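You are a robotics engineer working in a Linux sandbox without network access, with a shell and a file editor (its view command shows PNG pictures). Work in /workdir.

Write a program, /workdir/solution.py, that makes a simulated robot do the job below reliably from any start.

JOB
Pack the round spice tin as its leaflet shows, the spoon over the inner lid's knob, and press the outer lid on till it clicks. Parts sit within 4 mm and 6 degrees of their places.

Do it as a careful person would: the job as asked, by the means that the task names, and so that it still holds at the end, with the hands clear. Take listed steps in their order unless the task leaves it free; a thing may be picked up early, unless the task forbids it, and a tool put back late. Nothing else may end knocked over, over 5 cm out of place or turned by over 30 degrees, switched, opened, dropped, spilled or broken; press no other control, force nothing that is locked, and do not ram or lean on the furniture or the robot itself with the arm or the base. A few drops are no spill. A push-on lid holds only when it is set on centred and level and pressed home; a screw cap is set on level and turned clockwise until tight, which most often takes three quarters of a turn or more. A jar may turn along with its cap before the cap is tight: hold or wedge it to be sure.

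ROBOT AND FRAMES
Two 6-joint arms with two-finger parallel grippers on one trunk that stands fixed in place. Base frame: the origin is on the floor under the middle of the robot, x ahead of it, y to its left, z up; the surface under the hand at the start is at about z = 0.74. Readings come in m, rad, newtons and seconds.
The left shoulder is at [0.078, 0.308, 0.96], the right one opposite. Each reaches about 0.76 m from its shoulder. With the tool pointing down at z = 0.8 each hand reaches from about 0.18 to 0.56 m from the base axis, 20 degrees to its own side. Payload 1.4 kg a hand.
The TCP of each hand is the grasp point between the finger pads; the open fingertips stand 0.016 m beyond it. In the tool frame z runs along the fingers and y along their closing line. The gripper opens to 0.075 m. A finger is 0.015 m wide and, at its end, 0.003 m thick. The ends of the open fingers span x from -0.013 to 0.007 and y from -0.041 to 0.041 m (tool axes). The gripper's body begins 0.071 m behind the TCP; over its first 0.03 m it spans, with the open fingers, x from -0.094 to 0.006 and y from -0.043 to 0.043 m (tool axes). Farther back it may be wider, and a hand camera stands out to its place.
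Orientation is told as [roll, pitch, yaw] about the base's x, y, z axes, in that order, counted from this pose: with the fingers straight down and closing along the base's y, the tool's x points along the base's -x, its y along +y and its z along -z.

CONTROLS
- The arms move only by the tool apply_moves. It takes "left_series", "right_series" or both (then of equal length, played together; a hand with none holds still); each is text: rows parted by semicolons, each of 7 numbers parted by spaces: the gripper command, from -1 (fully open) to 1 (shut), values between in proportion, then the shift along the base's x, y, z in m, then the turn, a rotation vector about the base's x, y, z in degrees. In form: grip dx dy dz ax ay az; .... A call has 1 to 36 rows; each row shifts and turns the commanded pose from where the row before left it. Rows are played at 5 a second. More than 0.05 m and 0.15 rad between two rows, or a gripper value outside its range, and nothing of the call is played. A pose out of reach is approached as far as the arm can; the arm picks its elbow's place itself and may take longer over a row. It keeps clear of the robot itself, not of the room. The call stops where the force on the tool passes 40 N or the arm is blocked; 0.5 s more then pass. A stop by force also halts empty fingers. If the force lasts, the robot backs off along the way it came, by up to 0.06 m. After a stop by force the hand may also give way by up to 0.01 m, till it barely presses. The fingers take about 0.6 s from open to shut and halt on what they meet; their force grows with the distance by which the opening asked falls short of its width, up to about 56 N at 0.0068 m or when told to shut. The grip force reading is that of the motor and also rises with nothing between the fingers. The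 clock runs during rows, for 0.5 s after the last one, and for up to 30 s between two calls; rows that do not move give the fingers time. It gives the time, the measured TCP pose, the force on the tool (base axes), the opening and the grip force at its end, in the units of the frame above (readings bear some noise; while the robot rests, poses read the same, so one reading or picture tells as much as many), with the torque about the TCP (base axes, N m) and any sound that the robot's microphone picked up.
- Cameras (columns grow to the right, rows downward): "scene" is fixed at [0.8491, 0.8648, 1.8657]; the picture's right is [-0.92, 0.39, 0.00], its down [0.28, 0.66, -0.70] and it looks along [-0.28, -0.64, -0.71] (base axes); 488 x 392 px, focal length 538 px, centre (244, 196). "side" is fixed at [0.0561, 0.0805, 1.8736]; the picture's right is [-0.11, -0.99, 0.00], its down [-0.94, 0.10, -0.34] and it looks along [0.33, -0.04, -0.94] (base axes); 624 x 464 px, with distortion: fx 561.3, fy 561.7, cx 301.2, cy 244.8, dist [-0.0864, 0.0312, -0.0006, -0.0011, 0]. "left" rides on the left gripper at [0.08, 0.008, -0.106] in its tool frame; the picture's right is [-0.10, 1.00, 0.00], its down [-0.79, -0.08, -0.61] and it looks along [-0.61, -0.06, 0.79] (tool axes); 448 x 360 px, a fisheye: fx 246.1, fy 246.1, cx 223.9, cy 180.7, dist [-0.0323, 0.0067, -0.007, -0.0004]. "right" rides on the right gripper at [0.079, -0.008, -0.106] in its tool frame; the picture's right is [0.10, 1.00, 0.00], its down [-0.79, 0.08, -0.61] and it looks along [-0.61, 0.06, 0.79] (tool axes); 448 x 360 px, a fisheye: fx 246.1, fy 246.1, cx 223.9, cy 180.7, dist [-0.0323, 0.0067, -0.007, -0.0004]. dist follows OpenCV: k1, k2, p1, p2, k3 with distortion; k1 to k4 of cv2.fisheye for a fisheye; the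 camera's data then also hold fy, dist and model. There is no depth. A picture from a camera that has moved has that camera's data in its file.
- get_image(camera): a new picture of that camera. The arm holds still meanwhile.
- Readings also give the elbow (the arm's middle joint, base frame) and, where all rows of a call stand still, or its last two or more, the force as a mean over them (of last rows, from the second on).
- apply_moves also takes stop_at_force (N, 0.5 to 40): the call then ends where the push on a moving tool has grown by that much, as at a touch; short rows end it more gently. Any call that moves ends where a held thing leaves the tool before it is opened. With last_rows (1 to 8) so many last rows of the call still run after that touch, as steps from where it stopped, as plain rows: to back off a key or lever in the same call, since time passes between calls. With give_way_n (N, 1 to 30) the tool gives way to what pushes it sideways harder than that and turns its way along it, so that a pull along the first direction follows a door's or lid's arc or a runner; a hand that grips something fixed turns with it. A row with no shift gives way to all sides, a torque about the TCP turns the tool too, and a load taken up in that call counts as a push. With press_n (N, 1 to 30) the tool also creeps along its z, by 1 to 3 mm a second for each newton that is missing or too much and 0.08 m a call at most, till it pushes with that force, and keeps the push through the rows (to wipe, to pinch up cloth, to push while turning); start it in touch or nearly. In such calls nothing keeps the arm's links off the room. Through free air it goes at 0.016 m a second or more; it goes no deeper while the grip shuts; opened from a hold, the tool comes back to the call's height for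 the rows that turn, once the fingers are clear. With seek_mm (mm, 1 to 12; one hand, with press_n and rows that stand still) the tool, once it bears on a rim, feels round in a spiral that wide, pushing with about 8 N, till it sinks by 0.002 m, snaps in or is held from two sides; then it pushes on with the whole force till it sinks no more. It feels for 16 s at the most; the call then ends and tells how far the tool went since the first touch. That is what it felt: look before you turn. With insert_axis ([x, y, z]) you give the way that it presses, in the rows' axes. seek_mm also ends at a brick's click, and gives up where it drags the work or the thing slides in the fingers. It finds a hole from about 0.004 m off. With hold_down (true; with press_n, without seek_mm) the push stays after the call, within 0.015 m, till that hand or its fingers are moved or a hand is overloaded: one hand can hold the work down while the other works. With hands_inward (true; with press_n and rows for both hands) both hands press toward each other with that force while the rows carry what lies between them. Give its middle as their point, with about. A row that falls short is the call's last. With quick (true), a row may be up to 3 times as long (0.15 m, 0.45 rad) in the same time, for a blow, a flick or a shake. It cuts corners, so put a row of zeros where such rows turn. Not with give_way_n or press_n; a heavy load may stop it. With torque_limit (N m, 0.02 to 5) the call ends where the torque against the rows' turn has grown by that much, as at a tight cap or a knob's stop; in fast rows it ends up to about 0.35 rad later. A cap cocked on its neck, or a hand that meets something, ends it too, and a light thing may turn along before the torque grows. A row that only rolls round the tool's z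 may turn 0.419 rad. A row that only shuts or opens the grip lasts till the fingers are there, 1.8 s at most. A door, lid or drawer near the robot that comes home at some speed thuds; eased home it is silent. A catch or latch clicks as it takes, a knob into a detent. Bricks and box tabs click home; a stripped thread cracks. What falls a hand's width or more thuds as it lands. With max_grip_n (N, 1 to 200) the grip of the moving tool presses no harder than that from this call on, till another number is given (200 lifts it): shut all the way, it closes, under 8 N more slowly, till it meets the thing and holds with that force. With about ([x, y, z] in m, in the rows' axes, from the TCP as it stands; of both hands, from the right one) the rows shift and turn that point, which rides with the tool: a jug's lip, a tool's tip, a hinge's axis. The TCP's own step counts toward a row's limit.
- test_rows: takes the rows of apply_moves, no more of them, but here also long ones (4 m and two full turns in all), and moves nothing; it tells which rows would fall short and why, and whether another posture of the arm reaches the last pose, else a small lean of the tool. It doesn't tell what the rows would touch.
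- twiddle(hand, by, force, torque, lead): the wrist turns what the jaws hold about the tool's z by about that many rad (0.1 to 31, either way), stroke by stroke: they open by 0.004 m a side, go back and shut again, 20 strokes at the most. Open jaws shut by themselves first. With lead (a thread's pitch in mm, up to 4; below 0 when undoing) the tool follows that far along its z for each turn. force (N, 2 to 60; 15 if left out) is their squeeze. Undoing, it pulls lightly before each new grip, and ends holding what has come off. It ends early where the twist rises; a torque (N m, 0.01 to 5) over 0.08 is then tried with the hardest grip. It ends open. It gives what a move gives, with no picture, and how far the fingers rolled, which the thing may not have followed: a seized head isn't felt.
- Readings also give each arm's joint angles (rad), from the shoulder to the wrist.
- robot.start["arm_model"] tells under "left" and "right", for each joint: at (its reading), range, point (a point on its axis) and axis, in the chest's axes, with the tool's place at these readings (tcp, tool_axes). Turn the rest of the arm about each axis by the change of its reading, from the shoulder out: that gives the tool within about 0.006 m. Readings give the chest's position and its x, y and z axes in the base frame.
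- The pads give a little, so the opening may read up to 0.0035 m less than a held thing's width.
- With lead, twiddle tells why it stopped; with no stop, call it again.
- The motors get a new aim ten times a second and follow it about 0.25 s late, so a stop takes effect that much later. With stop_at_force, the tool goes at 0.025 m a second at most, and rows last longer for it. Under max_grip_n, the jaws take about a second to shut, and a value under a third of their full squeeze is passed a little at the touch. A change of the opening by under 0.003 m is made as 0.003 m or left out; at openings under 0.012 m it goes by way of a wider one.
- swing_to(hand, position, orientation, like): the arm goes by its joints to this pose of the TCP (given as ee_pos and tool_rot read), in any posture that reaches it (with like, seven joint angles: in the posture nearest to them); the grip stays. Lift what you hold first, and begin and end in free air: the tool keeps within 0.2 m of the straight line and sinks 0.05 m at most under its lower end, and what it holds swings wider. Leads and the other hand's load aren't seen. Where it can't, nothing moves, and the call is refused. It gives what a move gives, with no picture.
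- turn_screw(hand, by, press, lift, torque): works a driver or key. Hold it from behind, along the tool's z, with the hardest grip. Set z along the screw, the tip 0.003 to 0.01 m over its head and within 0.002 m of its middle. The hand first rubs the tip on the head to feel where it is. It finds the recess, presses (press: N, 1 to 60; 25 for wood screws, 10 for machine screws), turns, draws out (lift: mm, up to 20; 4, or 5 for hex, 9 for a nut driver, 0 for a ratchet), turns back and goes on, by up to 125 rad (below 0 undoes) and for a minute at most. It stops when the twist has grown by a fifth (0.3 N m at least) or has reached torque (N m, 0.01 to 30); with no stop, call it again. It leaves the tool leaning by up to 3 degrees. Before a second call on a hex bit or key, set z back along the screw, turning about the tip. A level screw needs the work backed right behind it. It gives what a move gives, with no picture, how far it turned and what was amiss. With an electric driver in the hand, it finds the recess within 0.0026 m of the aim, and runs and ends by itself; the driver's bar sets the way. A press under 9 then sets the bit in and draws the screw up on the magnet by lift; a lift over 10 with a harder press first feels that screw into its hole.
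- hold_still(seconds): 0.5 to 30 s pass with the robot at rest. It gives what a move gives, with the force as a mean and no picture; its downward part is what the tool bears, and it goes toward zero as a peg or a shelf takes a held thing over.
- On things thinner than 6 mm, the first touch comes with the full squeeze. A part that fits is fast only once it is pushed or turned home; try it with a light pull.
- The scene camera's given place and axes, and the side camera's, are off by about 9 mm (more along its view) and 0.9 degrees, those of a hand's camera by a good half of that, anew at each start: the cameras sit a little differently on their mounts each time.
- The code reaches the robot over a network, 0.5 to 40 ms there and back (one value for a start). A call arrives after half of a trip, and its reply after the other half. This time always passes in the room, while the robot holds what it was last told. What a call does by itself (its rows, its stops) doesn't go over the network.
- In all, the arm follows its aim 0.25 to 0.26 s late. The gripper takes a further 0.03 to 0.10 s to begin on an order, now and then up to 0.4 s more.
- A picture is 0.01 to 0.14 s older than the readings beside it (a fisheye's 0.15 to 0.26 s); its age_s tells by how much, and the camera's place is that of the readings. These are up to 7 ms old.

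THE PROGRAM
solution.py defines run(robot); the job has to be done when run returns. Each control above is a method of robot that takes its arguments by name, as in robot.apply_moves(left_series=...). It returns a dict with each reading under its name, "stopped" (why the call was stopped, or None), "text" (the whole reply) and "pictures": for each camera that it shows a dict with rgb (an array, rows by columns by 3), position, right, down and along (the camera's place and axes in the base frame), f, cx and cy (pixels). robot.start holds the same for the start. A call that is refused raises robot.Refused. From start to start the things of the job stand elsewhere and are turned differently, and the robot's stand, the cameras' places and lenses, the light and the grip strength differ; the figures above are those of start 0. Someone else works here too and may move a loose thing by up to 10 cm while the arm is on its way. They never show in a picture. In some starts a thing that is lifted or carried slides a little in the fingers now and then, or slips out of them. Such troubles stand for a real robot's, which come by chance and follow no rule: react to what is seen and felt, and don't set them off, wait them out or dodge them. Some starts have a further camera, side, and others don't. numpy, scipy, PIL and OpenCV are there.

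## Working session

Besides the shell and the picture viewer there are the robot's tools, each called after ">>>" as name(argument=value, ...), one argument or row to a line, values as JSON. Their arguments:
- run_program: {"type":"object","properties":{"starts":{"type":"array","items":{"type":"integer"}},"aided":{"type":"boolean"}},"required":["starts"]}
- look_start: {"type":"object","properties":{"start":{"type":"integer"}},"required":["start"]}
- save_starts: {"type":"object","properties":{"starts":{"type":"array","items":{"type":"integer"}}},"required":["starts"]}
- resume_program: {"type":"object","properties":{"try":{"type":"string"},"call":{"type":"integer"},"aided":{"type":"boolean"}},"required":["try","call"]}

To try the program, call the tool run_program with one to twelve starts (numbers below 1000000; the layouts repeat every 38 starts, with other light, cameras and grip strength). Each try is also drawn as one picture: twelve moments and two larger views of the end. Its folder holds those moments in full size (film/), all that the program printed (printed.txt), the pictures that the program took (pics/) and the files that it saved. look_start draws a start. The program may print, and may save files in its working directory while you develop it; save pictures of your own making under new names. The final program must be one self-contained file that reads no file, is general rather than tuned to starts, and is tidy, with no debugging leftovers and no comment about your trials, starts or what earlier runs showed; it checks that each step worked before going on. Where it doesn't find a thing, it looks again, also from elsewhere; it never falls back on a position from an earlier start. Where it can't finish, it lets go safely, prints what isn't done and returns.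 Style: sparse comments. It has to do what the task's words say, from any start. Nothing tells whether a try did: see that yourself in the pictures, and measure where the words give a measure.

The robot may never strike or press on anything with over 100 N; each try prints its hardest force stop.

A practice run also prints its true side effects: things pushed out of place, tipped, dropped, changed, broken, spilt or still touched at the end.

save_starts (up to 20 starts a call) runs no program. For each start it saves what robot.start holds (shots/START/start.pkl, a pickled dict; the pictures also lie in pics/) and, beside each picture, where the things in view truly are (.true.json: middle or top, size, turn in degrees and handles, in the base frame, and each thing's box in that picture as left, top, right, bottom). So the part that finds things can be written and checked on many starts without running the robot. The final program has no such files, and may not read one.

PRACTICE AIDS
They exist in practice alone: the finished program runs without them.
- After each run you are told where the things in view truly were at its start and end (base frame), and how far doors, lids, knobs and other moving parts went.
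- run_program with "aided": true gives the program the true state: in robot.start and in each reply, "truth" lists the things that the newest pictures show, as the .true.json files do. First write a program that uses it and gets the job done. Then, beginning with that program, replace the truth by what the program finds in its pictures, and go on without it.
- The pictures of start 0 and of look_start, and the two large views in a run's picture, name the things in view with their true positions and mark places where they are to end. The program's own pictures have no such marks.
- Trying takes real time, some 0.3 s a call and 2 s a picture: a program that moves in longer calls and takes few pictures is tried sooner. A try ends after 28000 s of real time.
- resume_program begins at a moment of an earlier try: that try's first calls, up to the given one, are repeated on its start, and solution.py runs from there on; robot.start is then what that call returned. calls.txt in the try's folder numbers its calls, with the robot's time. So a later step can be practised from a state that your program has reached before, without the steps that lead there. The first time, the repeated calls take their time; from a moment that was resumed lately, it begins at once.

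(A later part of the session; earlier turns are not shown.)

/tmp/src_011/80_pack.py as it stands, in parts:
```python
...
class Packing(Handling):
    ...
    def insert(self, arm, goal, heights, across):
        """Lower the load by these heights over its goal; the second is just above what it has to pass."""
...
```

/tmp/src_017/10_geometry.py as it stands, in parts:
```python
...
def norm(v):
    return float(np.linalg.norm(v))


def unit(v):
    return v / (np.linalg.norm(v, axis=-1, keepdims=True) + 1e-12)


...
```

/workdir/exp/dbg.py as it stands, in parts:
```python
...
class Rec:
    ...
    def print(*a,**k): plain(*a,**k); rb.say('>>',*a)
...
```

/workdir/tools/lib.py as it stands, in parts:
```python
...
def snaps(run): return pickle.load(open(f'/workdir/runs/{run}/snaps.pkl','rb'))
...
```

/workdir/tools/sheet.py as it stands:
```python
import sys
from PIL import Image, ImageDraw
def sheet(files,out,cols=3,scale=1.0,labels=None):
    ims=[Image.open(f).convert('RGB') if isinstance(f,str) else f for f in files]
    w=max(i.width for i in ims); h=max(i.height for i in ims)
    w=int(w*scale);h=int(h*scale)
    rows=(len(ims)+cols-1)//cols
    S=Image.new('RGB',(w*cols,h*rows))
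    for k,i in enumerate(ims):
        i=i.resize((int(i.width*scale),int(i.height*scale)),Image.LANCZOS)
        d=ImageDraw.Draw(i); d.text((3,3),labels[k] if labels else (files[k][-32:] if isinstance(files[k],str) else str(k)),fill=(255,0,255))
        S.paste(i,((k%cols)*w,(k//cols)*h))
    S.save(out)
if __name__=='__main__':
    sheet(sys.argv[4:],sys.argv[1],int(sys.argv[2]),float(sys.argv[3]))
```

>>> run_program(
  starts=[3,12,30,35,29,17,27,28,33,34,13,37],
  aided=true,
)

```text
start 3: the program ran to its end; ended at 826 s after 463 calls; force stops 0; side effects: none; picture: runs/020_start3/film.png
truly, at the start (base frame, m): round spice tin middle [0.544, -0.038, 0.768], turned -93.0 degrees; salt cup middle [0.384, 0.009, 0.761], turned 151.0 degrees; turmeric cup middle [0.353, -0.184, 0.761], turned -144.0 degrees; chilli cup middle [0.459, 0.28, 0.761], turned -160.0 degrees; fenugreek cup middle [0.552, 0.175, 0.761], turned -37.0 degrees; cumin cup middle [0.353, 0.284, 0.761], turned 179.0 degrees; coriander cup middle [0.279, 0.168, 0.761], turned 46.0 degrees; pepper cup middle [0.272, -0.006, 0.761], turned -30.0 degrees; flat inner lid middle [0.362, -0.363, 0.751], turned -133.0 degrees; brass spice spoon middle [0.443, 0.167, 0.747], turned -85.0 degrees; deep outer lid middle [0.62, -0.341, 0.765], turned 16.0 degrees
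truly, at the end (base frame, m): round spice tin middle [0.545, -0.039, 0.768], turned -93.0 degrees; salt cup middle [0.542, -0.039, 0.765], turned 153.0 degrees; chilli cup middle [0.507, -0.084, 0.765], turned 147.0 degrees; fenugreek cup middle [0.565, -0.094, 0.765], turned -127.0 degrees; cumin cup middle [0.601, -0.048, 0.765], turned 114.0 degrees; coriander cup middle [0.581, 0.009, 0.765], turned 5.0 degrees; pepper cup middle [0.525, 0.017, 0.765], turned -20.0 degrees; flat inner lid middle [0.543, -0.039, 0.797], turned -93.0 degrees; brass spice spoon middle [0.56, -0.017, 0.796], turned 51.0 degrees; deep outer lid middle [0.545, -0.039, 0.81], turned 48.0 degrees; upright skewer middle [0.575, 0.565, 0.82], turned -90.0 degrees; three-armed handle middle [0.637, 0.44, 0.756], turned -90.0 degrees; upright skewer middle [0.645, 0.565, 0.82], turned -90.0 degrees
fenugreek: it slipped from the fingers
fenugreek: it slipped from the fingers
ERR inn 2.0 out 0.0 spo 2.9 sal 3.0 fen 1.0 chi 1.3 tur 1.8 pep 1.9 cor 3.1 cum 1.3 spoonyaw 0.2 z 46 49 45
tin moved 1 nudges 2 calls 464 pics 137 t 826 cpu 61 MB 277

start 12: the program ran to its end; ended at 786 s after 447 calls; force stops 0; side effects: none; picture: runs/020_start12/film.png
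truly, at the start (base frame, m): round spice tin middle [0.542, -0.072, 0.768], turned 176.0 degrees; salt cup middle [0.508, 0.117, 0.761], turned -63.0 degrees; turmeric cup middle [0.278, -0.009, 0.761], turned -179.0 degrees; chilli cup middle [0.401, 0.253, 0.761], turned 33.0 degrees; fenugreek cup middle [0.613, 0.106, 0.761], turned -169.0 degrees; cumin cup middle [0.367, 0.017, 0.761], turned -15.0 degrees; coriander cup middle [0.336, 0.153, 0.761], turned 106.0 degrees; pepper cup middle [0.298, 0.259, 0.761], turned 33.0 degrees; flat inner lid middle [0.348, -0.284, 0.751], turned 91.0 degrees; brass spice spoon middle [0.268, -0.132, 0.747], turned -36.0 degrees; deep outer lid middle [0.591, -0.328, 0.765], turned -111.0 degrees
truly, at the end (base frame, m): round spice tin middle [0.546, -0.072, 0.768], turned 175.0 degrees; salt cup middle [0.546, -0.073, 0.765], turned -92.0 degrees; turmeric cup middle [0.489, -0.056, 0.765], turned 86.0 degrees; chilli cup middle [0.504, -0.112, 0.765], turned -3.0 degrees; fenugreek cup middle [0.559, -0.129, 0.765], turned -88.0 degrees; coriander cup middle [0.587, -0.031, 0.765], turned 74.0 degrees; pepper cup middle [0.533, -0.015, 0.765], turned 43.0 degrees; flat inner lid middle [0.547, -0.072, 0.797], turned 112.0 degrees; brass spice spoon middle [0.568, -0.052, 0.796], turned 44.0 degrees; deep outer lid middle [0.546, -0.072, 0.81], turned -83.0 degrees; upright skewer middle [0.575, 0.565, 0.82], turned -90.0 degrees; three-armed handle middle [0.637, 0.44, 0.756], turned -90.0 degrees; upright skewer middle [0.645, 0.565, 0.82], turned -90.0 degrees; skewer peg board middle [0.645, 0.565, 0.751], turned -90.0 degrees
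ERR inn 1.0 out 0.0 spo 1.5 sal 1.0 fen 1.2 chi 0.3 tur 1.3 pep 1.2 cor 1.1 cum 1.3 spoonyaw 0.1 z 46 49 45
tin moved 4 nudges 3 calls 448 pics 128 t 786 cpu 52 MB 279

start 30: the program ran to its end; ended at 722 s after 418 calls; force stops 0; side effects: none; picture: runs/020_start30/film.png
truly, at the start (base frame, m): round spice tin middle [0.553, -0.12, 0.768], turned -66.0 degrees; salt cup middle [0.55, 0.079, 0.761], turned 172.0 degrees; turmeric cup middle [0.296, -0.12, 0.761], turned 175.0 degrees; chilli cup middle [0.452, 0.058, 0.761], turned -157.0 degrees; fenugreek cup middle [0.344, 0.019, 0.761], turned -16.0 degrees; cumin cup middle [0.473, 0.205, 0.761], turned -77.0 degrees; coriander cup middle [0.637, 0.069, 0.761], turned 33.0 degrees; pepper cup middle [0.363, 0.204, 0.761], turned 87.0 degrees; flat inner lid middle [0.388, -0.399, 0.751], turned -93.0 degrees; brass spice spoon middle [0.38, -0.162, 0.747], turned -83.0 degrees; deep outer lid middle [0.623, -0.394, 0.765], turned -84.0 degrees; upright skewer middle [0.625, 0.515, 0.82], turned -90.0 degrees; three-armed handle middle [0.687, 0.39, 0.756], turned -90.0 degrees
truly, at the end (base frame, m): round spice tin middle [0.556, -0.122, 0.768], turned -67.0 degrees; salt cup middle [0.556, -0.121, 0.765], turned 93.0 degrees; turmeric cup middle [0.5, -0.103, 0.765], turned 83.0 degrees; chilli cup middle [0.512, -0.158, 0.765], turned -173.0 degrees; fenugreek cup middle [0.566, -0.179, 0.765], turned -112.0 degrees; cumin cup middle [0.61, -0.139, 0.765], turned -125.0 degrees; coriander cup middle [0.599, -0.084, 0.765], turned -15.0 degrees; pepper cup middle [0.545, -0.064, 0.765], turned 97.0 degrees; flat inner lid middle [0.556, -0.122, 0.797], turned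 -64.0 degrees; brass spice spoon middle [0.577, -0.103, 0.796], turned 40.0 degrees; deep outer lid middle [0.556, -0.122, 0.81], turned -55.0 degrees; upright skewer middle [0.625, 0.515, 0.82], turned -90.0 degrees
cumin: it is no longer where it was
ERR inn 0.0 out 0.0 spo 1.1 sal 1.0 fen 0.9 chi 2.0 tur 1.2 pep 1.0 cor 0.9 cum 2.2 spoonyaw -0.9 z 46 49 45
tin moved 4 nudges 3 calls 419 pics 124 t 722 cpu 54 MB 266

start 35: the program ran to its end; ended at 795 s after 434 calls; force stops 0; side effects: none; picture: runs/020_start35/film.png
truly, at the start (base frame, m): round spice tin middle [0.558, -0.083, 0.768], turned -76.0 degrees; salt cup middle [0.577, 0.206, 0.761], turned 96.0 degrees; turmeric cup middle [0.394, 0.289, 0.761], turned 18.0 degrees; chilli cup middle [0.305, 0.089, 0.761], turned -111.0 degrees; fenugreek cup middle [0.349, -0.007, 0.761], turned 111.0 degrees; cumin cup middle [0.705, 0.241, 0.761], turned -19.0 degrees; coriander cup middle [0.439, 0.178, 0.761], turned -32.0 degrees; pepper cup middle [0.445, 0.074, 0.761], turned 97.0 degrees; flat inner lid middle [0.383, -0.304, 0.751], turned -95.0 degrees; brass spice spoon middle [0.337, -0.112, 0.747], turned -37.0 degrees; deep outer lid middle [0.6, -0.305, 0.765], turned -90.0 degrees
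truly, at the end (base frame, m): round spice tin middle [0.559, -0.083, 0.768], turned -76.0 degrees; salt cup middle [0.559, -0.082, 0.765], turned 47.0 degrees; turmeric cup middle [0.502, -0.068, 0.765], turned -120.0 degrees; chilli cup middle [0.519, -0.124, 0.765], turned -137.0 degrees; fenugreek cup middle [0.575, -0.141, 0.765], turned 32.0 degrees; cumin cup middle [0.616, -0.098, 0.765], turned -60.0 degrees; coriander cup middle [0.601, -0.042, 0.765], turned -55.0 degrees; pepper cup middle [0.543, -0.026, 0.765], turned 132.0 degrees; flat inner lid middle [0.558, -0.084, 0.797], turned -57.0 degrees; brass spice spoon middle [0.579, -0.064, 0.796], turned 44.0 degrees; deep outer lid middle [0.559, -0.083, 0.81], turned -2.0 degrees; upright skewer middle [0.625, 0.565, 0.82], turned -90.0 degrees
outer lid: it slipped from the fingers
  fallen outer lid 380 n4 0.48 tilt 22 dir -82 err[ -0.5   9.9  40.1] true tilt 22
  fallen outer lid 386 n3 0.46 tilt 22 dir -79 err[ -0.6   9.6  40.6] true tilt 22
ERR inn 1.4 out 0.0 spo 0.9 sal 1.0 fen 2.2 chi 0.8 tur 0.9 pep 1.3 cor 1.2 cum 0.9 spoonyaw -1.3 z 46 49 45
tin moved 1 nudges 1 calls 435 pics 131 t 795 cpu 72 MB 493

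start 29: the program ran to its end; ended at 850 s after 455 calls; force stops 0; side effects: none; picture: runs/020_start29/film.png
truly, at the start (base frame, m): round spice tin middle [0.518, -0.069, 0.768], turned -92.0 degrees; salt cup middle [0.609, 0.212, 0.761], turned -111.0 degrees; turmeric cup middle [0.318, 0.238, 0.761], turned 43.0 degrees; chilli cup middle [0.456, 0.109, 0.761], turned 84.0 degrees; fenugreek cup middle [0.621, 0.096, 0.761], turned -81.0 degrees; cumin cup middle [0.279, 0.101, 0.761], turned -49.0 degrees; coriander cup middle [0.438, 0.236, 0.761], turned 97.0 degrees; pepper cup middle [0.375, 0.04, 0.761], turned 77.0 degrees; flat inner lid middle [0.351, -0.3, 0.751], turned -95.0 degrees; brass spice spoon middle [0.31, -0.079, 0.747], turned -110.0 degrees; deep outer lid middle [0.575, -0.294, 0.765], turned 1.0 degrees
truly, at the end (base frame, m): round spice tin middle [0.52, -0.068, 0.768], turned -93.0 degrees; salt cup middle [0.519, -0.069, 0.765], turned -174.0 degrees; turmeric cup middle [0.464, -0.055, 0.765], turned -28.0 degrees; chilli cup middle [0.481, -0.11, 0.765], turned 72.0 degrees; fenugreek cup middle [0.536, -0.124, 0.765], turned -37.0 degrees; cumin cup middle [0.576, -0.082, 0.765], turned -86.0 degrees; coriander cup middle [0.562, -0.025, 0.765], turned 64.0 degrees; pepper cup middle [0.501, -0.013, 0.765], turned 113.0 degrees; flat inner lid middle [0.52, -0.069, 0.797], turned -69.0 degrees; brass spice spoon middle [0.54, -0.049, 0.796], turned 46.0 degrees; deep outer lid middle [0.52, -0.068, 0.81], turned 27.0 degrees; upright skewer middle [0.575, 0.565, 0.82], turned -90.0 degrees; three-armed handle middle [0.637, 0.44, 0.756], turned -90.0 degrees; upright skewer middle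 [0.645, 0.565, 0.82], turned -90.0 degrees
salt: it is no longer where it was
coriander: it slipped from the fingers
coriander: it slipped from the fingers
cumin: it slipped from the fingers
ERR inn 1.0 out 0.0 spo 1.5 sal 1.4 fen 0.9 chi 0.8 tur 0.5 pep 2.3 cor 2.4 cum 0.9 spoonyaw -0.8 z 46 49 45
tin moved 2 nudges 1 calls 456 pics 141 t 850 cpu 65 MB 266

start 17: the program ran to its end; ended at 765 s after 428 calls; force stops 0; side effects: none; picture: runs/020_start17/film.png
truly, at the start (base frame, m): round spice tin middle [0.488, -0.072, 0.768], turned -96.0 degrees; salt cup middle [0.332, 0.231, 0.761], turned 16.0 degrees; turmeric cup middle [0.302, 0.132, 0.761], turned 76.0 degrees; chilli cup middle [0.676, 0.249, 0.761], turned -140.0 degrees; fenugreek cup middle [0.655, 0.089, 0.761], turned 80.0 degrees; cumin cup middle [0.486, 0.243, 0.761], turned 12.0 degrees; coriander cup middle [0.529, 0.124, 0.761], turned -163.0 degrees; pepper cup middle [0.426, 0.148, 0.761], turned -34.0 degrees; flat inner lid middle [0.39, -0.336, 0.751], turned -93.0 degrees; brass spice spoon middle [0.642, -0.125, 0.747], turned 99.0 degrees; deep outer lid middle [0.608, -0.316, 0.765], turned -84.0 degrees; upright skewer middle [0.625, 0.565, 0.82], turned -90.0 degrees
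truly, at the end (base frame, m): round spice tin middle [0.488, -0.073, 0.768], turned -96.0 degrees; salt cup middle [0.489, -0.073, 0.765], turned -23.0 degrees; turmeric cup middle [0.432, -0.061, 0.765], turned -18.0 degrees; chilli cup middle [0.451, -0.116, 0.765], turned 157.0 degrees; fenugreek cup middle [0.507, -0.126, 0.765], turned 110.0 degrees; cumin cup middle [0.547, -0.083, 0.765], turned -94.0 degrees; coriander cup middle [0.526, -0.03, 0.765], turned 156.0 degrees; pepper cup middle [0.47, -0.017, 0.765], turned 2.0 degrees; flat inner lid middle [0.488, -0.074, 0.797], turned -58.0 degrees; brass spice spoon middle [0.507, -0.052, 0.796], turned 49.0 degrees; deep outer lid middle [0.488, -0.073, 0.81], turned -54.0 degrees; upright skewer middle [0.625, 0.565, 0.82], turned -90.0 degrees
salt: it slipped from the fingers
chilli: it is no longer where it was
ERR inn 1.0 out 0.0 spo 0.6 sal 1.0 fen 1.9 chi 1.3 tur 1.3 pep 1.4 cor 0.7 cum 2.4 spoonyaw 0.1 z 46 49 45
tin moved 1 nudges 1 calls 429 pics 133 t 765 cpu 54 MB 307

start 27: the program ran to its end; ended at 756 s after 403 calls; force stops 0; side effects: none; picture: runs/020_start27/film.png
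truly, at the start (base frame, m): round spice tin middle [0.373, -0.146, 0.768], turned -89.0 degrees; salt cup middle [0.375, 0.018, 0.761], turned 27.0 degrees; turmeric cup middle [0.309, 0.146, 0.761], turned -100.0 degrees; chilli cup middle [0.435, 0.219, 0.761], turned 110.0 degrees; fenugreek cup middle [0.473, 0.028, 0.761], turned -102.0 degrees; cumin cup middle [0.305, 0.248, 0.761], turned 12.0 degrees; coriander cup middle [0.455, 0.122, 0.761], turned 155.0 degrees; pepper cup middle [0.192, 0.182, 0.761], turned -88.0 degrees; flat inner lid middle [0.265, -0.382, 0.751], turned -39.0 degrees; brass spice spoon middle [0.231, 0.006, 0.747], turned 69.0 degrees; deep outer lid middle [0.542, -0.394, 0.765], turned 121.0 degrees; upright skewer middle [0.475, 0.515, 0.82], turned -90.0 degrees; three-armed handle middle [0.537, 0.39, 0.756], turned -90.0 degrees; upright skewer middle [0.545, 0.515, 0.82], turned -90.0 degrees; skewer peg board middle [0.545, 0.515, 0.751], turned -90.0 degrees; upright skewer middle [0.615, 0.515, 0.82], turned -90.0 degrees
truly, at the end (base frame, m): round spice tin middle [0.373, -0.144, 0.768], turned -88.0 degrees; salt cup middle [0.372, -0.145, 0.765], turned -16.0 degrees; turmeric cup middle [0.316, -0.131, 0.765], turned 170.0 degrees; chilli cup middle [0.332, -0.186, 0.765], turned 33.0 degrees; fenugreek cup middle [0.388, -0.199, 0.765], turned -43.0 degrees; cumin cup middle [0.43, -0.159, 0.765], turned -38.0 degrees; coriander cup middle [0.412, -0.103, 0.765], turned 142.0 degrees; pepper cup middle [0.357, -0.089, 0.765], turned 163.0 degrees; flat inner lid middle [0.374, -0.144, 0.797], turned 46.0 degrees; brass spice spoon middle [0.394, -0.124, 0.796], turned 45.0 degrees; deep outer lid middle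 [0.373, -0.144, 0.81], turned 148.0 degrees; upright skewer middle [0.475, 0.515, 0.82], turned -90.0 degrees; three-armed handle middle [0.537, 0.39, 0.756], turned -90.0 degrees; upright skewer middle [0.545, 0.515, 0.82], turned -90.0 degrees; skewer peg board middle [0.545, 0.515, 0.751], turned -90.0 degrees; upright skewer middle [0.615, 0.515, 0.82], turned -90.0 degrees
salt: it is no longer where it was
pepper: it slipped from the fingers
  fallen pepper 195 n4 0.45 tilt 85 dir 147 err[ -0.2  -0.3   2.6] true tilt 87
  fallen pepper 201 n3 0.50 tilt 89 dir 147 err[  0.6  -1.0   1.2] true tilt 87
cumin: it slipped from the fingers
ERR inn 1.0 out 0.0 spo 0.9 sal 1.4 fen 1.2 chi 0.8 tur 1.3 pep 0.8 cor 1.5 cum 1.2 spoonyaw -1.0 z 46 49 45
tin moved 2 nudges 1 calls 404 pics 133 t 756 cpu 77 MB 442

start 28: the program ran to its end; ended at 546 s after 328 calls; force stops 0; side effects: none; picture: runs/020_start28/film.png
truly, at the start (base frame, m): round spice tin middle [0.435, -0.166, 0.768], turned 174.0 degrees; salt cup middle [0.238, -0.095, 0.761], turned -58.0 degrees; turmeric cup middle [0.201, -0.006, 0.761], turned -17.0 degrees; chilli cup middle [0.428, 0.14, 0.761], turned 73.0 degrees; fenugreek cup middle [0.414, 0.011, 0.761], turned 168.0 degrees; cumin cup middle [0.301, 0.157, 0.761], turned 150.0 degrees; coriander cup middle [0.527, 0.034, 0.761], turned 15.0 degrees; pepper cup middle [0.325, 0.058, 0.761], turned 160.0 degrees; flat inner lid middle [0.287, -0.401, 0.751], turned -83.0 degrees; brass spice spoon middle [0.258, -0.21, 0.747], turned 134.0 degrees; deep outer lid middle [0.539, -0.421, 0.765], turned -85.0 degrees; upright skewer middle [0.525, 0.465, 0.82], turned -90.0 degrees; three-armed handle middle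 [0.587, 0.34, 0.756], turned -90.0 degrees; upright skewer middle [0.595, 0.465, 0.82], turned -90.0 degrees; skewer peg board middle [0.595, 0.465, 0.751], turned -90.0 degrees; upright skewer middle [0.665, 0.465, 0.82], turned -90.0 degrees
truly, at the end (base frame, m): round spice tin middle [0.436, -0.166, 0.768], turned 174.0 degrees; salt cup middle [0.435, -0.166, 0.765], turned -67.0 degrees; turmeric cup middle [0.382, -0.145, 0.765], turned -63.0 degrees; chilli cup middle [0.39, -0.204, 0.765], turned 21.0 degrees; fenugreek cup middle [0.446, -0.224, 0.765], turned -122.0 degrees; cumin cup middle [0.489, -0.186, 0.765], turned 73.0 degrees; coriander cup middle [0.48, -0.128, 0.765], turned 4.0 degrees; pepper cup middle [0.426, -0.109, 0.765], turned -176.0 degrees; flat inner lid middle [0.434, -0.166, 0.797], turned -9.0 degrees; brass spice spoon middle [0.456, -0.148, 0.796], turned 39.0 degrees; deep outer lid middle [0.436, -0.166, 0.81], turned -61.0 degrees; upright skewer middle [0.525, 0.465, 0.82], turned -90.0 degrees; upright skewer middle [0.595, 0.465, 0.82], turned -90.0 degrees; three-armed handle middle [0.587, 0.34, 0.756], turned -90.0 degrees; skewer peg board middle [0.595, 0.465, 0.751], turned -90.0 degrees; upright skewer middle [0.665, 0.465, 0.82], turned -90.0 degrees
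ERR inn 2.0 out 0.0 spo 2.1 sal 1.0 fen 0.9 chi 1.7 tur 1.0 pep 0.3 cor 1.1 cum 1.4 spoonyaw -0.7 z 46 49 45
tin moved 1 nudges 0 calls 329 pics 100 t 546 cpu 40 MB 267

start 33: the program ran to its end; ended at 684 s after 379 calls; force stops 0; side effects: none; picture: runs/020_start33/film.png
truly, at the start (base frame, m): round spice tin middle [0.367, -0.066, 0.768], turned -79.0 degrees; salt cup middle [0.306, 0.177, 0.761], turned 11.0 degrees; turmeric cup middle [0.2, 0.022, 0.761], turned 147.0 degrees; chilli cup middle [0.193, 0.266, 0.761], turned 54.0 degrees; fenugreek cup middle [0.527, 0.171, 0.761], turned -56.0 degrees; cumin cup middle [0.365, 0.273, 0.761], turned 126.0 degrees; coriander cup middle [0.549, -0.069, 0.761], turned -159.0 degrees; pepper cup middle [0.222, 0.121, 0.761], turned 103.0 degrees; flat inner lid middle [0.232, -0.308, 0.751], turned -84.0 degrees; brass spice spoon middle [0.417, 0.107, 0.747], turned -150.0 degrees; deep outer lid middle [0.467, -0.328, 0.765], turned 66.0 degrees; spice tin leaflet middle [0.711, -0.071, 0.873], turned -88.0 degrees
truly, at the end (base frame, m): round spice tin middle [0.367, -0.066, 0.768], turned -79.0 degrees; salt cup middle [0.368, -0.065, 0.765], turned -14.0 degrees; turmeric cup middle [0.308, -0.063, 0.765], turned 114.0 degrees; chilli cup middle [0.337, -0.114, 0.765], turned 67.0 degrees; fenugreek cup middle [0.392, -0.119, 0.765], turned -7.0 degrees; cumin cup middle [0.426, -0.068, 0.765], turned -13.0 degrees; coriander cup middle [0.401, -0.016, 0.765], turned -144.0 degrees; pepper cup middle [0.34, -0.014, 0.765], turned -151.0 degrees; flat inner lid middle [0.367, -0.067, 0.797], turned 26.0 degrees; brass spice spoon middle [0.382, -0.042, 0.796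], turned 57.0 degrees; deep outer lid middle [0.367, -0.066, 0.81], turned 107.0 degrees; upright skewer middle [0.475, 0.565, 0.82], turned -90.0 degrees; three-armed handle middle [0.537, 0.44, 0.756], turned -90.0 degrees; upright skewer middle [0.545, 0.565, 0.82], turned -90.0 degrees; skewer peg board middle [0.545, 0.565, 0.751], turned -90.0 degrees; upright skewer middle [0.615, 0.565, 0.82], turned -90.0 degrees
ERR inn 1.0 out 0.0 spo 0.5 sal 1.4 fen 1.8 chi 1.8 tur 1.1 pep 0.8 cor 2.7 cum 1.6 spoonyaw 0.1 z 46 49 45
tin moved 0 nudges 0 calls 380 pics 116 t 684 cpu 44 MB 282

start 34: the program ran to its end; ended at 689 s after 392 calls; force stops 0; side effects: none; picture: runs/020_start34/film.png
truly, at the start (base frame, m): round spice tin middle [0.459, -0.093, 0.768], turned -106.0 degrees; salt cup middle [0.252, 0.205, 0.761], turned -141.0 degrees; turmeric cup middle [0.28, -0.153, 0.761], turned -74.0 degrees; chilli cup middle [0.536, 0.183, 0.761], turned 16.0 degrees; fenugreek cup middle [0.42, 0.097, 0.761], turned 149.0 degrees; cumin cup middle [0.488, 0.275, 0.761], turned 0.0 degrees; coriander cup middle [0.247, -0.032, 0.761], turned 0.0 degrees; pepper cup middle [0.316, 0.087, 0.761], turned -128.0 degrees; flat inner lid middle [0.299, -0.343, 0.751], turned -75.0 degrees; brass spice spoon middle [0.201, 0.115, 0.747], turned 150.0 degrees; deep outer lid middle [0.6, -0.357, 0.765], turned 137.0 degrees; upright skewer middle [0.525, 0.565, 0.82], turned -90.0 degrees; three-armed handle middle [0.587, 0.44, 0.756], turned -90.0 degrees; upright skewer middle [0.595, 0.565, 0.82], turned -90.0 degrees; skewer peg board middle [0.595, 0.565, 0.751], turned -90.0 degrees; upright skewer middle [0.665, 0.565, 0.82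], turned -90.0 degrees
truly, at the end (base frame, m): round spice tin middle [0.459, -0.094, 0.768], turned -106.0 degrees; salt cup middle [0.46, -0.093, 0.765], turned 158.0 degrees; turmeric cup middle [0.404, -0.081, 0.765], turned -156.0 degrees; chilli cup middle [0.42, -0.136, 0.765], turned -84.0 degrees; fenugreek cup middle [0.475, -0.15, 0.765], turned -149.0 degrees; cumin cup middle [0.517, -0.106, 0.765], turned -109.0 degrees; coriander cup middle [0.5, -0.05, 0.765], turned -45.0 degrees; pepper cup middle [0.441, -0.039, 0.765], turned -91.0 degrees; flat inner lid middle [0.46, -0.094, 0.797], turned -9.0 degrees; brass spice spoon middle [0.48, -0.073, 0.796], turned 47.0 degrees; deep outer lid middle [0.459, -0.094, 0.81], turned 171.0 degrees; upright skewer middle [0.525, 0.565, 0.82], turned -90.0 degrees; three-armed handle middle [0.587, 0.44, 0.756], turned -90.0 degrees; upright skewer middle [0.595, 0.565, 0.82], turned -90.0 degrees; skewer peg board middle [0.595, 0.565, 0.751], turned -90.0 degrees
chilli: it is no longer where it was
ERR inn 1.0 out 0.0 spo 1.6 sal 1.4 fen 1.3 chi 0.7 tur 1.6 pep 0.9 cor 2.2 cum 1.7 spoonyaw -0.2 z 46 49 45
tin moved 1 nudges 0 calls 393 pics 119 t 690 cpu 53 MB 310

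start 13: the program ran to its end; ended at 125 s after 52 calls; force stops 0; side effects: none; picture: runs/020_start13/film.png
truly, at the start (base frame, m): round spice tin middle [0.417, -0.085, 0.768], turned -174.0 degrees; salt cup middle [0.428, 0.172, 0.761], turned 151.0 degrees; turmeric cup middle [0.304, 0.276, 0.761], turned 129.0 degrees; chilli cup middle [0.541, 0.24, 0.761], turned 97.0 degrees; fenugreek cup middle [0.535, 0.145, 0.761], turned -106.0 degrees; cumin cup middle [0.59, -0.006, 0.761], turned -13.0 degrees; coriander cup middle [0.735, 0.232, 0.761], turned -134.0 degrees; pepper cup middle [0.415, 0.274, 0.761], turned -48.0 degrees; flat inner lid middle [0.342, -0.345, 0.751], turned -91.0 degrees; brass spice spoon middle [0.308, 0.167, 0.747], turned -53.0 degrees; deep outer lid middle [0.589, -0.317, 0.765], turned -174.0 degrees; upright skewer middle [0.575, 0.565, 0.82], turned -90.0 degrees; three-armed handle middle [0.637, 0.44, 0.756], turned -90.0 degrees; upright skewer middle [0.645, 0.565, 0.82], turned -90.0 degrees; skewer peg board middle [0.645, 0.565, 0.751], turned -90.0 degrees
truly, at the end (base frame, m): round spice tin middle [0.417, -0.085, 0.768], turned -174.0 degrees; salt cup middle [0.428, 0.172, 0.761], turned 151.0 degrees; turmeric cup middle [0.304, 0.276, 0.761], turned 129.0 degrees; chilli cup middle [0.541, 0.24, 0.761], turned 97.0 degrees; fenugreek cup middle [0.535, 0.145, 0.761], turned -106.0 degrees; cumin cup middle [0.59, -0.006, 0.761], turned -13.0 degrees; coriander cup middle [0.735, 0.232, 0.761], turned -134.0 degrees; pepper cup middle [0.415, 0.274, 0.761], turned -48.0 degrees; flat inner lid middle [0.342, -0.345, 0.751], turned -91.0 degrees; brass spice spoon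 middle [0.308, 0.167, 0.747], turned -53.0 degrees; deep outer lid middle [0.589, -0.317, 0.765], turned -174.0 degrees; spice tin leaflet middle [0.814, -0.075, 0.873], turned -91.0 degrees
Traceback (most recent call last):
  File "solution.py", line 2066, in run
    try: J=rb.job=Packing(rb); main(J,rb) if 'main' in globals() else (J.run(),J.withdraw(),J.left_to_do() and print('LEFT',J.left_to_do()))
                                                                       ~~~~~^^
  File "solution.py", line 1971, in run
    self.survey(NAMES, thorough=True)
    ~~~~~~~~~~~^^^^^^^^^^^^^^^^^^^^^^
  File "solution.py", line 1626, in survey
    raise Trouble("not found: " + ", ".join(name for name in names if not self.found([name])))
<run_path>.Trouble: not found: coriander

ERR inn 270.6 out 288.8 spo 302.3 sal 257.2 fen 294.0 chi 405.2 tur 365.2 pep 309.9 cor 393.3 cum 139.5 spoonyaw -113.0 z 0 0 0
tin moved 0 nudges 0 calls 53 pics 23 t 125 cpu 17 MB 266

start 37: the program ran to its end; ended at 111 s after 46 calls; force stops 0; side effects: none; picture: runs/020_start37/film.png
truly, at the start (base frame, m): round spice tin middle [0.497, -0.158, 0.768], turned -92.0 degrees; salt cup middle [0.561, 0.017, 0.761], turned -66.0 degrees; turmeric cup middle [0.436, 0.054, 0.761], turned 137.0 degrees; chilli cup middle [0.56, 0.105, 0.761], turned -76.0 degrees; fenugreek cup middle [0.38, 0.167, 0.761], turned 39.0 degrees; cumin cup middle [0.727, 0.168, 0.761], turned 105.0 degrees; coriander cup middle [0.666, -0.042, 0.761], turned 29.0 degrees; pepper cup middle [0.35, -0.135, 0.761], turned -160.0 degrees; flat inner lid middle [0.378, -0.394, 0.751], turned -66.0 degrees; brass spice spoon middle [0.316, 0.036, 0.747], turned 93.0 degrees; deep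 outer lid middle [0.616, -0.377, 0.765], turned -86.0 degrees; upright skewer middle [0.625, 0.465, 0.82], turned -90.0 degrees
truly, at the end (base frame, m): round spice tin middle [0.497, -0.158, 0.768], turned -92.0 degrees; salt cup middle [0.561, 0.017, 0.761], turned -66.0 degrees; turmeric cup middle [0.436, 0.054, 0.761], turned 137.0 degrees; chilli cup middle [0.56, 0.105, 0.761], turned -76.0 degrees; fenugreek cup middle [0.38, 0.167, 0.761], turned 39.0 degrees; cumin cup middle [0.727, 0.168, 0.761], turned 105.0 degrees; coriander cup middle [0.666, -0.042, 0.761], turned 29.0 degrees; pepper cup middle [0.35, -0.135, 0.761], turned -160.0 degrees; flat inner lid middle [0.378, -0.394, 0.751], turned -66.0 degrees; brass spice spoon middle [0.316, 0.036, 0.747], turned 93.0 degrees; deep outer lid middle [0.616, -0.377, 0.765], turned -86.0 degrees; three-armed handle middle [0.687, 0.34, 0.756], turned -90.0 degrees
Traceback (most recent call last):
  File "solution.py", line 2066, in run
    try: J=rb.job=Packing(rb); main(J,rb) if 'main' in globals() else (J.run(),J.withdraw(),J.left_to_do() and print('LEFT',J.left_to_do()))
                                                                       ~~~~~^^
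  File "solution.py", line 1971, in run
    self.survey(NAMES, thorough=True)
    ~~~~~~~~~~~^^^^^^^^^^^^^^^^^^^^^^
  File "solution.py", line 1626, in survey
    raise Trouble("not found: " + ", ".join(name for name in names if not self.found([name])))
<run_path>.Trouble: not found: coriander

ERR inn 264.3 out 249.2 spo 244.2 sal 186.3 fen 402.6 chi 326.5 tur 212.0 pep 121.1 cor 154.7 cum 368.6 spoonyaw 33.0 z 0 0 0
tin moved 0 nudges 0 calls 47 pics 20 t 111 cpu 14 MB 286
```

```bash
cd /workdir/tools; export OMP_NUM_THREADS=1 OPENBLAS_NUM_THREADS=1; cat replay.py show.py; sed -n 60,120p lib.py; cat > /tmp/t13.py <<'E'
import sys; sys.path.insert(0,'/workdir/tools')
from lib import *
for run in ('020_start13','020_start37'):
    sn=snaps(run); print(run, sn[-1]['mean'][sn[-1]['slots']['right']][:6],sn[-1]['mean'][sn[-1]['slots']['left']][:6])
    for s in sn:
        c=np.array(s['truth']['coriander cup']['centre']); ray=s['cam'][0]-c
        print(s['call'],s['hand'][0],s['arms'][s['hand']]['reading'][0],'dist %.2f up %.2f'%(norm(ray),unit(ray)[2]),[(k[:4],round(v[2],2) if v[2] is not None else None) for k,v in s['after'].items() if norm(v[0][:2]-c[:2])<.04])
E
python3 /tmp/t13.py
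```

```text
"""replay.py [-v] [-p patch.py] runs : run the current perception over a logged run, errors against truth"""
from lib import *
import multiprocessing as mp
def replay(run,hook=None,upto=1e9):
    L=log(run); SN=snaps(run); at_call={s['call']:s for s in SN}; rb=Replay(reply(run,0)); S=Scene(rb); out=[]
    for h,a in S.arms.items(): a.mount=Pose(*SN[-1]['arms'][h]['mount'])
    for i,(n,k,r) in enumerate(L):
        if i>upto: break
        nxt=next((s for s in SN if s['call']>=i),None)
        if nxt is None: break
        if n=='apply_moves':
            h='left' if 'left_series' in k else 'right'; arm=S.arms[h]; arm.read(r); g=float(k[h+'_series'].split()[0]); arm.grip=g
            if arm.load: arm.load.loosen(slack(0.0003,0.0003,0.004,0.002))
            if not arm.load and g>.99 and nxt['arms'][h]['load'] and S.get(nxt['target']):
                t=S.get(nxt['target']); grip=min(t.shape.grips,key=lambda x:abs(x.width-arm.width)); S.grasped(arm,t,grip)
            elif arm.load and g<.99:
                d=next((d for d in nxt['things'] if d['name']==nxt['target']),None); tin=bool(d and d['carrier']=='tin')
                if abs(L[i-1][2].get(h+'_grip_width',arm.held_width)-arm.held_width)>.005: t=arm.load; S.released(arm,TABLE,None); t.doubted=True
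                else: S.released(arm,TABLE+(SEATS[nxt['target']] if tin else 0),S.tin if tin else None)
        elif i in at_call:
            sn=at_call[i]; arm=S.arms[sn['hand']]; rb.reply=reply(run,i); v=S.look(arm,'survey' in sn['tag'] or 'locate' in sn['tag'])
            if hook: hook(S,v,sn)
            T=sn['truth']
            if TRUE_NAME['tin'] not in T or not S.tin.known or 'survey' in sn['tag']: continue
            tin=true_pose('tin',T[TRUE_NAME['tin']]); H=rz(heading_of(arm.hand,arm.pose))
            for name in NAMES:
                t=S.spices.get(name) or next((x for x in S.things if x.name==name),None)
                if not t or not t.known or TRUE_NAME[name] not in sn['fresh'] or t not in v.match: continue
                tp=true_pose(name,T[TRUE_NAME[name]]); e=(t.pose.p-S.tin.pose.p-tp.p+tin.p)@H*1000
                Z=t.pose.out(np.vstack([circle(r,z,24)+[x,0,0] for x,r,b,top in t.shape.solids for z in (b,top)])); lo=Z[:,2].min()-t.pose.p[2]; e[2]+=lo*1000; mid=(t.pose.R[:,2]*t.shape.height/2*[1,1,0])@H*1000*(name in SPICES); e+=mid
                where='held' if t is arm.load else 'packed' if t.carrier else 'table'
                if where=='held' and norm((tp.p-tin.p)[:2])>.08: where='lifted'
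                out.append(dict(run=run,call=i,tag=sn['tag'],name=name,where=where,e=e,m=v.match[t],share=v.share[t],miss=v.misses(t),yaw=np.degrees(wrap(bearing(t.pose.R[:,0])-bearing(tp.R[:,0]))),tilt=T[TRUE_NAME[name]]['tilt'],z=(tp.p-tin.p)[2]*1000,etilt=np.degrees(np.arccos(min(1,t.pose.R[2,2]))),pitch=np.degrees(np.arccos(-arm.pose.R[2,2]))))
    return out
def report(O):
    for where in ('held','packed','table'):
        for name in NAMES:
            o=[x for x in O if x['name']==name and x['where']==where and x['share']>.3 and x['tilt']<10 and norm(x['e'])<20]
            if not o or where=='table' and name in list(SPICES)[2:]: continue
            e=np.array([x['e'] for x in o]); print('%-6s %-9s n%3d mean'%(where,name,len(o)),e.mean(0),'sd',e.std(0),'max %.1f'%np.linalg.norm(e[:,:2],axis=1).max(),'m %.2f miss %d'%(np.mean([x['m'] for x in o]),sum(x['miss'] for x in o)),'tilt %.1f est %.1f'%(np.mean([x['tilt'] for x in o]),np.mean([x['etilt'] for x in o])) if where=='held' else '','yaw %.1f'%np.abs([x['yaw'] for x in o]).max() if name=='spoon' else '')
if __name__=='__main__':
    A=sys.argv[1:]
    if '-p' in A:
        import lib; i=A.index('-p'); exec(open(A[i+1]).read(),lib.__dict__); globals().update({k:v for k,v in lib.__dict__.items() if k[0]!='_'}); del A[i:i+2]
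    runs=[os.path.basename(f) for a in A if a[0]!='-' for f in sorted(glob.glob('/workdir/runs/'+a))]
    cv2.setNumThreads(1)
    with mp.Pool(2) as p: O=sum(p.map(replay,runs,1),[])
    pickle.dump(O,open('/tmp/replay.pkl','wb')); report(O)
"""show.py [-r raw] RUN:call,call ...  -> view/a.png (current code replayed on the stored state)"""
from lib import *
ims=[];labs=[]; raw='-r' in sys.argv
for a in sys.argv[1:]:
    if a[0]=='-': continue
    run,calls=a.split(':'); SN=snaps(run)
    for c in calls.split(','):
        sn=next(s for s in SN if s['call']>=int(c)); S,arm=scene_of(run,sn); v=S.look(arm,'-s' in sys.argv); nm={c:n for n,c in S.spices.items()}
        ims.append(Image.fromarray(canvas(v.picture)) if raw else overlay(v)); labs.append(f"{run}:{sn['call']}")
        print(labs[-1],' '.join('%s %.2f/%.1f'%(nm.get(t,t.name)[:5],m,v.share[t]) for t,m in v.match.items()))
cols=2 if len(ims)<=4 else 3; sheet(ims,'/workdir/view/a.png',cols,.8 if cols==2 else .6,labs)
def unwrap(d,W,n,radii,z,k=180):
    """picture sampled on circles of the thing"""
    P=np.stack([circle(r,z,k) for r in radii]); return sample(d['pic'].rgb,d['pic'].pixels(d['cam'].into(W[n].pose.out(P))))
def crop(d,p,size,k=4):
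    C=d['cam'].into(p); uv=d['pic'].pixels(C); h=max(12,size/norm(C)*246); M=np.array([[2*h/200,0,uv[0]-h],[0,2*h/200,uv[1]-h]])
    return cv2.warpAffine(d['pic'].rgb,M,(200,200),flags=cv2.INTER_CUBIC|cv2.WARP_INVERSE_MAP).clip(0,255).astype(np.uint8),M
SH={'tin':TIN,'cup':CUPS['cumin'],'white':CUPS['salt'],**CUPS,'inner':INNER_LID,'outer':OUTER_LID,'spoon':SPOON,'leaflet':LEAFLET}
_logs={}
def log(run):
    if run not in _logs: _logs[run]=pickle.load(open(f'/workdir/runs/{run}/log.pkl','rb'))
    return _logs[run]
_pics={}
def reply(run,call):
    L=log(run)
    if run not in _pics:
        fs=sorted((f for f in glob.glob(f'/workdir/runs/{run}/pics/*.png') if not os.path.basename(f).startswith('000')),key=lambda f:int(os.path.basename(f).split('_')[0]))
        cs=[i for i,l in enumerate(L) if i and l[2].get('pictures')]; assert len(fs)>=len(cs),(len(fs),len(cs)); _pics[run]=dict(zip(cs,fs[len(fs)-len(cs):]))
    r=dict(L[call][2]); r['pictures']={c:{**p,'rgb':np.array(Image.open(_pics[run][call] if call else f'/workdir/runs/{run}/pics/000_{c}.png').convert('RGB'))} for c,p in r['pictures'].items()}; return r
class Replay:
    def __init__(s,st): s.start=st
    def get_image(s,camera): return s.reply
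def scene_of(run,sn):
    rb=Replay(reply(run,0)); S=Scene(rb); B=S.belief; B.mean,B.covariance,B.slots=sn['mean'].copy(),sn['cov'].copy(),dict(sn['slots']); rb.reply=reply(run,sn['call']); by=dict(S.arms); by.update({t.name:t for t in S.things+[S.leaflet]})
    for d in sn['things']:
        if d['key'] not in by: c=by[d['key']]=Thing(B,d['key'],SH[d['shape']]); S.cups.append(c); S.things.append(c)
    for d in sn['things']:
        t=by[d['key']]; t.rest=d['rest'] and Pose(*d['rest']); t.carrier=by.get(d['carrier']); t.fallen=d.get('fallen',False); t.doubted,t.sightings,t.colours=d['doubted'],d['sightings'],list(d['colours'])
        if d['name'] in SPICES: S.spices[d['name']]=t; t.shape=CUPS[d['name']]
    for h,d in sn['arms'].items():
        a=S.arms[h]; a.q,a.lag,a.width,a.mount,a.reading,a.load=d['q'],d['lag'],d['width'],Pose(*d['mount']),Pose(*d['reading']),by.get(d['load']); a.target=a.pose
    S.numbers=itertools.count(1000); return S,S.arms[sn['hand']]
def snap(run,call): return next(s for s in snaps(run) if s['call']>=call)
020_start13 [ 0.    0.    0.    0.05  0.07 -0.04] [ 0.    0.    0.    0.01 -0.02 -0.09]
3 r [ 0.4  -0.25  0.98] dist 0.72 up 0.45 []
5 r [ 0.29 -0.25  0.99] dist 0.80 up 0.42 []
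7 r [ 0.55 -0.35  0.95] dist 0.71 up 0.37 []
9 r [ 0.48 -0.13  0.96] dist 0.61 up 0.47 []
11 r [ 0.3  -0.05  0.99] dist 0.68 up 0.49 []
14 l [0.3  0.14 0.99] dist 0.61 up 0.55 []
16 l [0.42 0.16 0.97] dist 0.51 up 0.60 []
18 l [0.55 0.2  0.95] dist 0.40 up 0.65 []
20 l [0.46 0.05 0.95] dist 0.47 up 0.58 []
22 l [0.31 0.03 0.97] dist 0.55 up 0.56 []
25 r [ 0.25 -0.21  1.  ] dist 0.82 up 0.43 []
27 r [ 0.46 -0.17  0.96] dist 0.65 up 0.44 []
29 r [ 0.27 -0.05  1.01] dist 0.71 up 0.49 []
32 l [0.26 0.16 1.01] dist 0.66 up 0.53 []
34 l [0.43 0.13 0.98] dist 0.51 up 0.62 []
36 l [0.52 0.23 0.93] dist 0.41 up 0.60 []
38 l [ 0.3  -0.01  0.98] dist 0.56 up 0.55 []
41 r [ 0.41 -0.25  0.99] dist 0.73 up 0.46 []
43 r [ 0.27 -0.25  0.98] dist 0.81 up 0.40 []
45 r [ 0.45 -0.15  0.96] dist 0.64 up 0.44 []
48 l [0.29 0.1  0.98] dist 0.61 up 0.53 []
50 l [0.41 0.17 0.99] dist 0.54 up 0.60 []
52 l [0.43 0.05 0.94] dist 0.46 up 0.56 []
020_start37 [-0.    0.   -0.   -0.04  0.03 -0.02] [-0.    0.    0.    0.04 -0.02  0.02]
3 r [ 0.4  -0.25  0.98] dist 0.51 up 0.61 []
5 r [ 0.29 -0.26  0.99] dist 0.61 up 0.54 []
8 l [0.3  0.14 0.99] dist 0.59 up 0.58 []
10 l [0.42 0.16 0.97] dist 0.50 up 0.61 []
12 l [0.55 0.2  0.95] dist 0.43 up 0.60 []
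14 l [0.46 0.04 0.95] dist 0.43 up 0.64 []
16 l [0.31 0.02 0.97] dist 0.51 up 0.60 []
19 r [ 0.25 -0.22  1.  ] dist 0.63 up 0.55 []
21 r [ 0.53 -0.4   0.95] dist 0.52 up 0.49 []
23 r [ 0.46 -0.17  0.96] dist 0.44 up 0.64 []
26 l [0.26 0.15 1.  ] dist 0.63 up 0.55 []
28 l [0.43 0.13 0.98] dist 0.50 up 0.64 []
30 l [0.52 0.24 0.93] dist 0.47 up 0.52 []
32 l [ 0.3  -0.02  0.98] dist 0.50 up 0.62 []
35 r [ 0.28 -0.25  0.98] dist 0.61 up 0.52 []
37 r [ 0.53 -0.39  0.94] dist 0.51 up 0.48 []
39 r [ 0.45 -0.15  0.96] dist 0.44 up 0.64 []
42 l [0.29 0.1  0.98] dist 0.58 up 0.56 []
44 l [0.41 0.17 0.99] dist 0.52 up 0.63 []
46 l [0.42 0.04 0.94] dist 0.43 up 0.60 []
```

```bash
cd /workdir/tools; export OMP_NUM_THREADS=1 OPENBLAS_NUM_THREADS=1; python3 show.py -s 020_start13:16,18,36 020_start37:12,14,23
```

```text
020_start13:16 tin 0.89/1.0 outer 1.00/0.9 spoon 1.00/0.1 cumin 0.94/0.3 fenug 1.00/1.0 salt 0.90/1.0 peppe 0.92/1.0 chill 1.00/0.7
020_start13:18 outer 0.76/0.2 cumin 0.92/1.0 fenug 0.98/1.0 chill 1.00/1.0
020_start13:36 tin 0.92/0.3 outer 0.97/0.4 cumin 0.94/1.0 fenug 0.92/1.0 salt 0.59/0.4 chill 0.96/1.0
020_start37:12 tin 0.96/0.2 chill 1.00/1.0 salt 0.92/1.0 cumin 0.96/1.0
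020_start37:14 tin 0.83/0.8 inner 1.00/1.0 peppe 0.83/1.0 turme 1.00/1.0 chill 1.00/1.0 salt 1.00/1.0 cumin 0.98/1.0
020_start37:23 tin 0.91/1.0 outer 0.92/0.5 spoon 0.86/1.0 peppe 1.00/0.8 turme 0.98/1.0 fenug 1.00/1.0 chill 1.00/0.3 salt 0.90/1.0 cumin 0.96/1.0 coria 0.00/0.8
```

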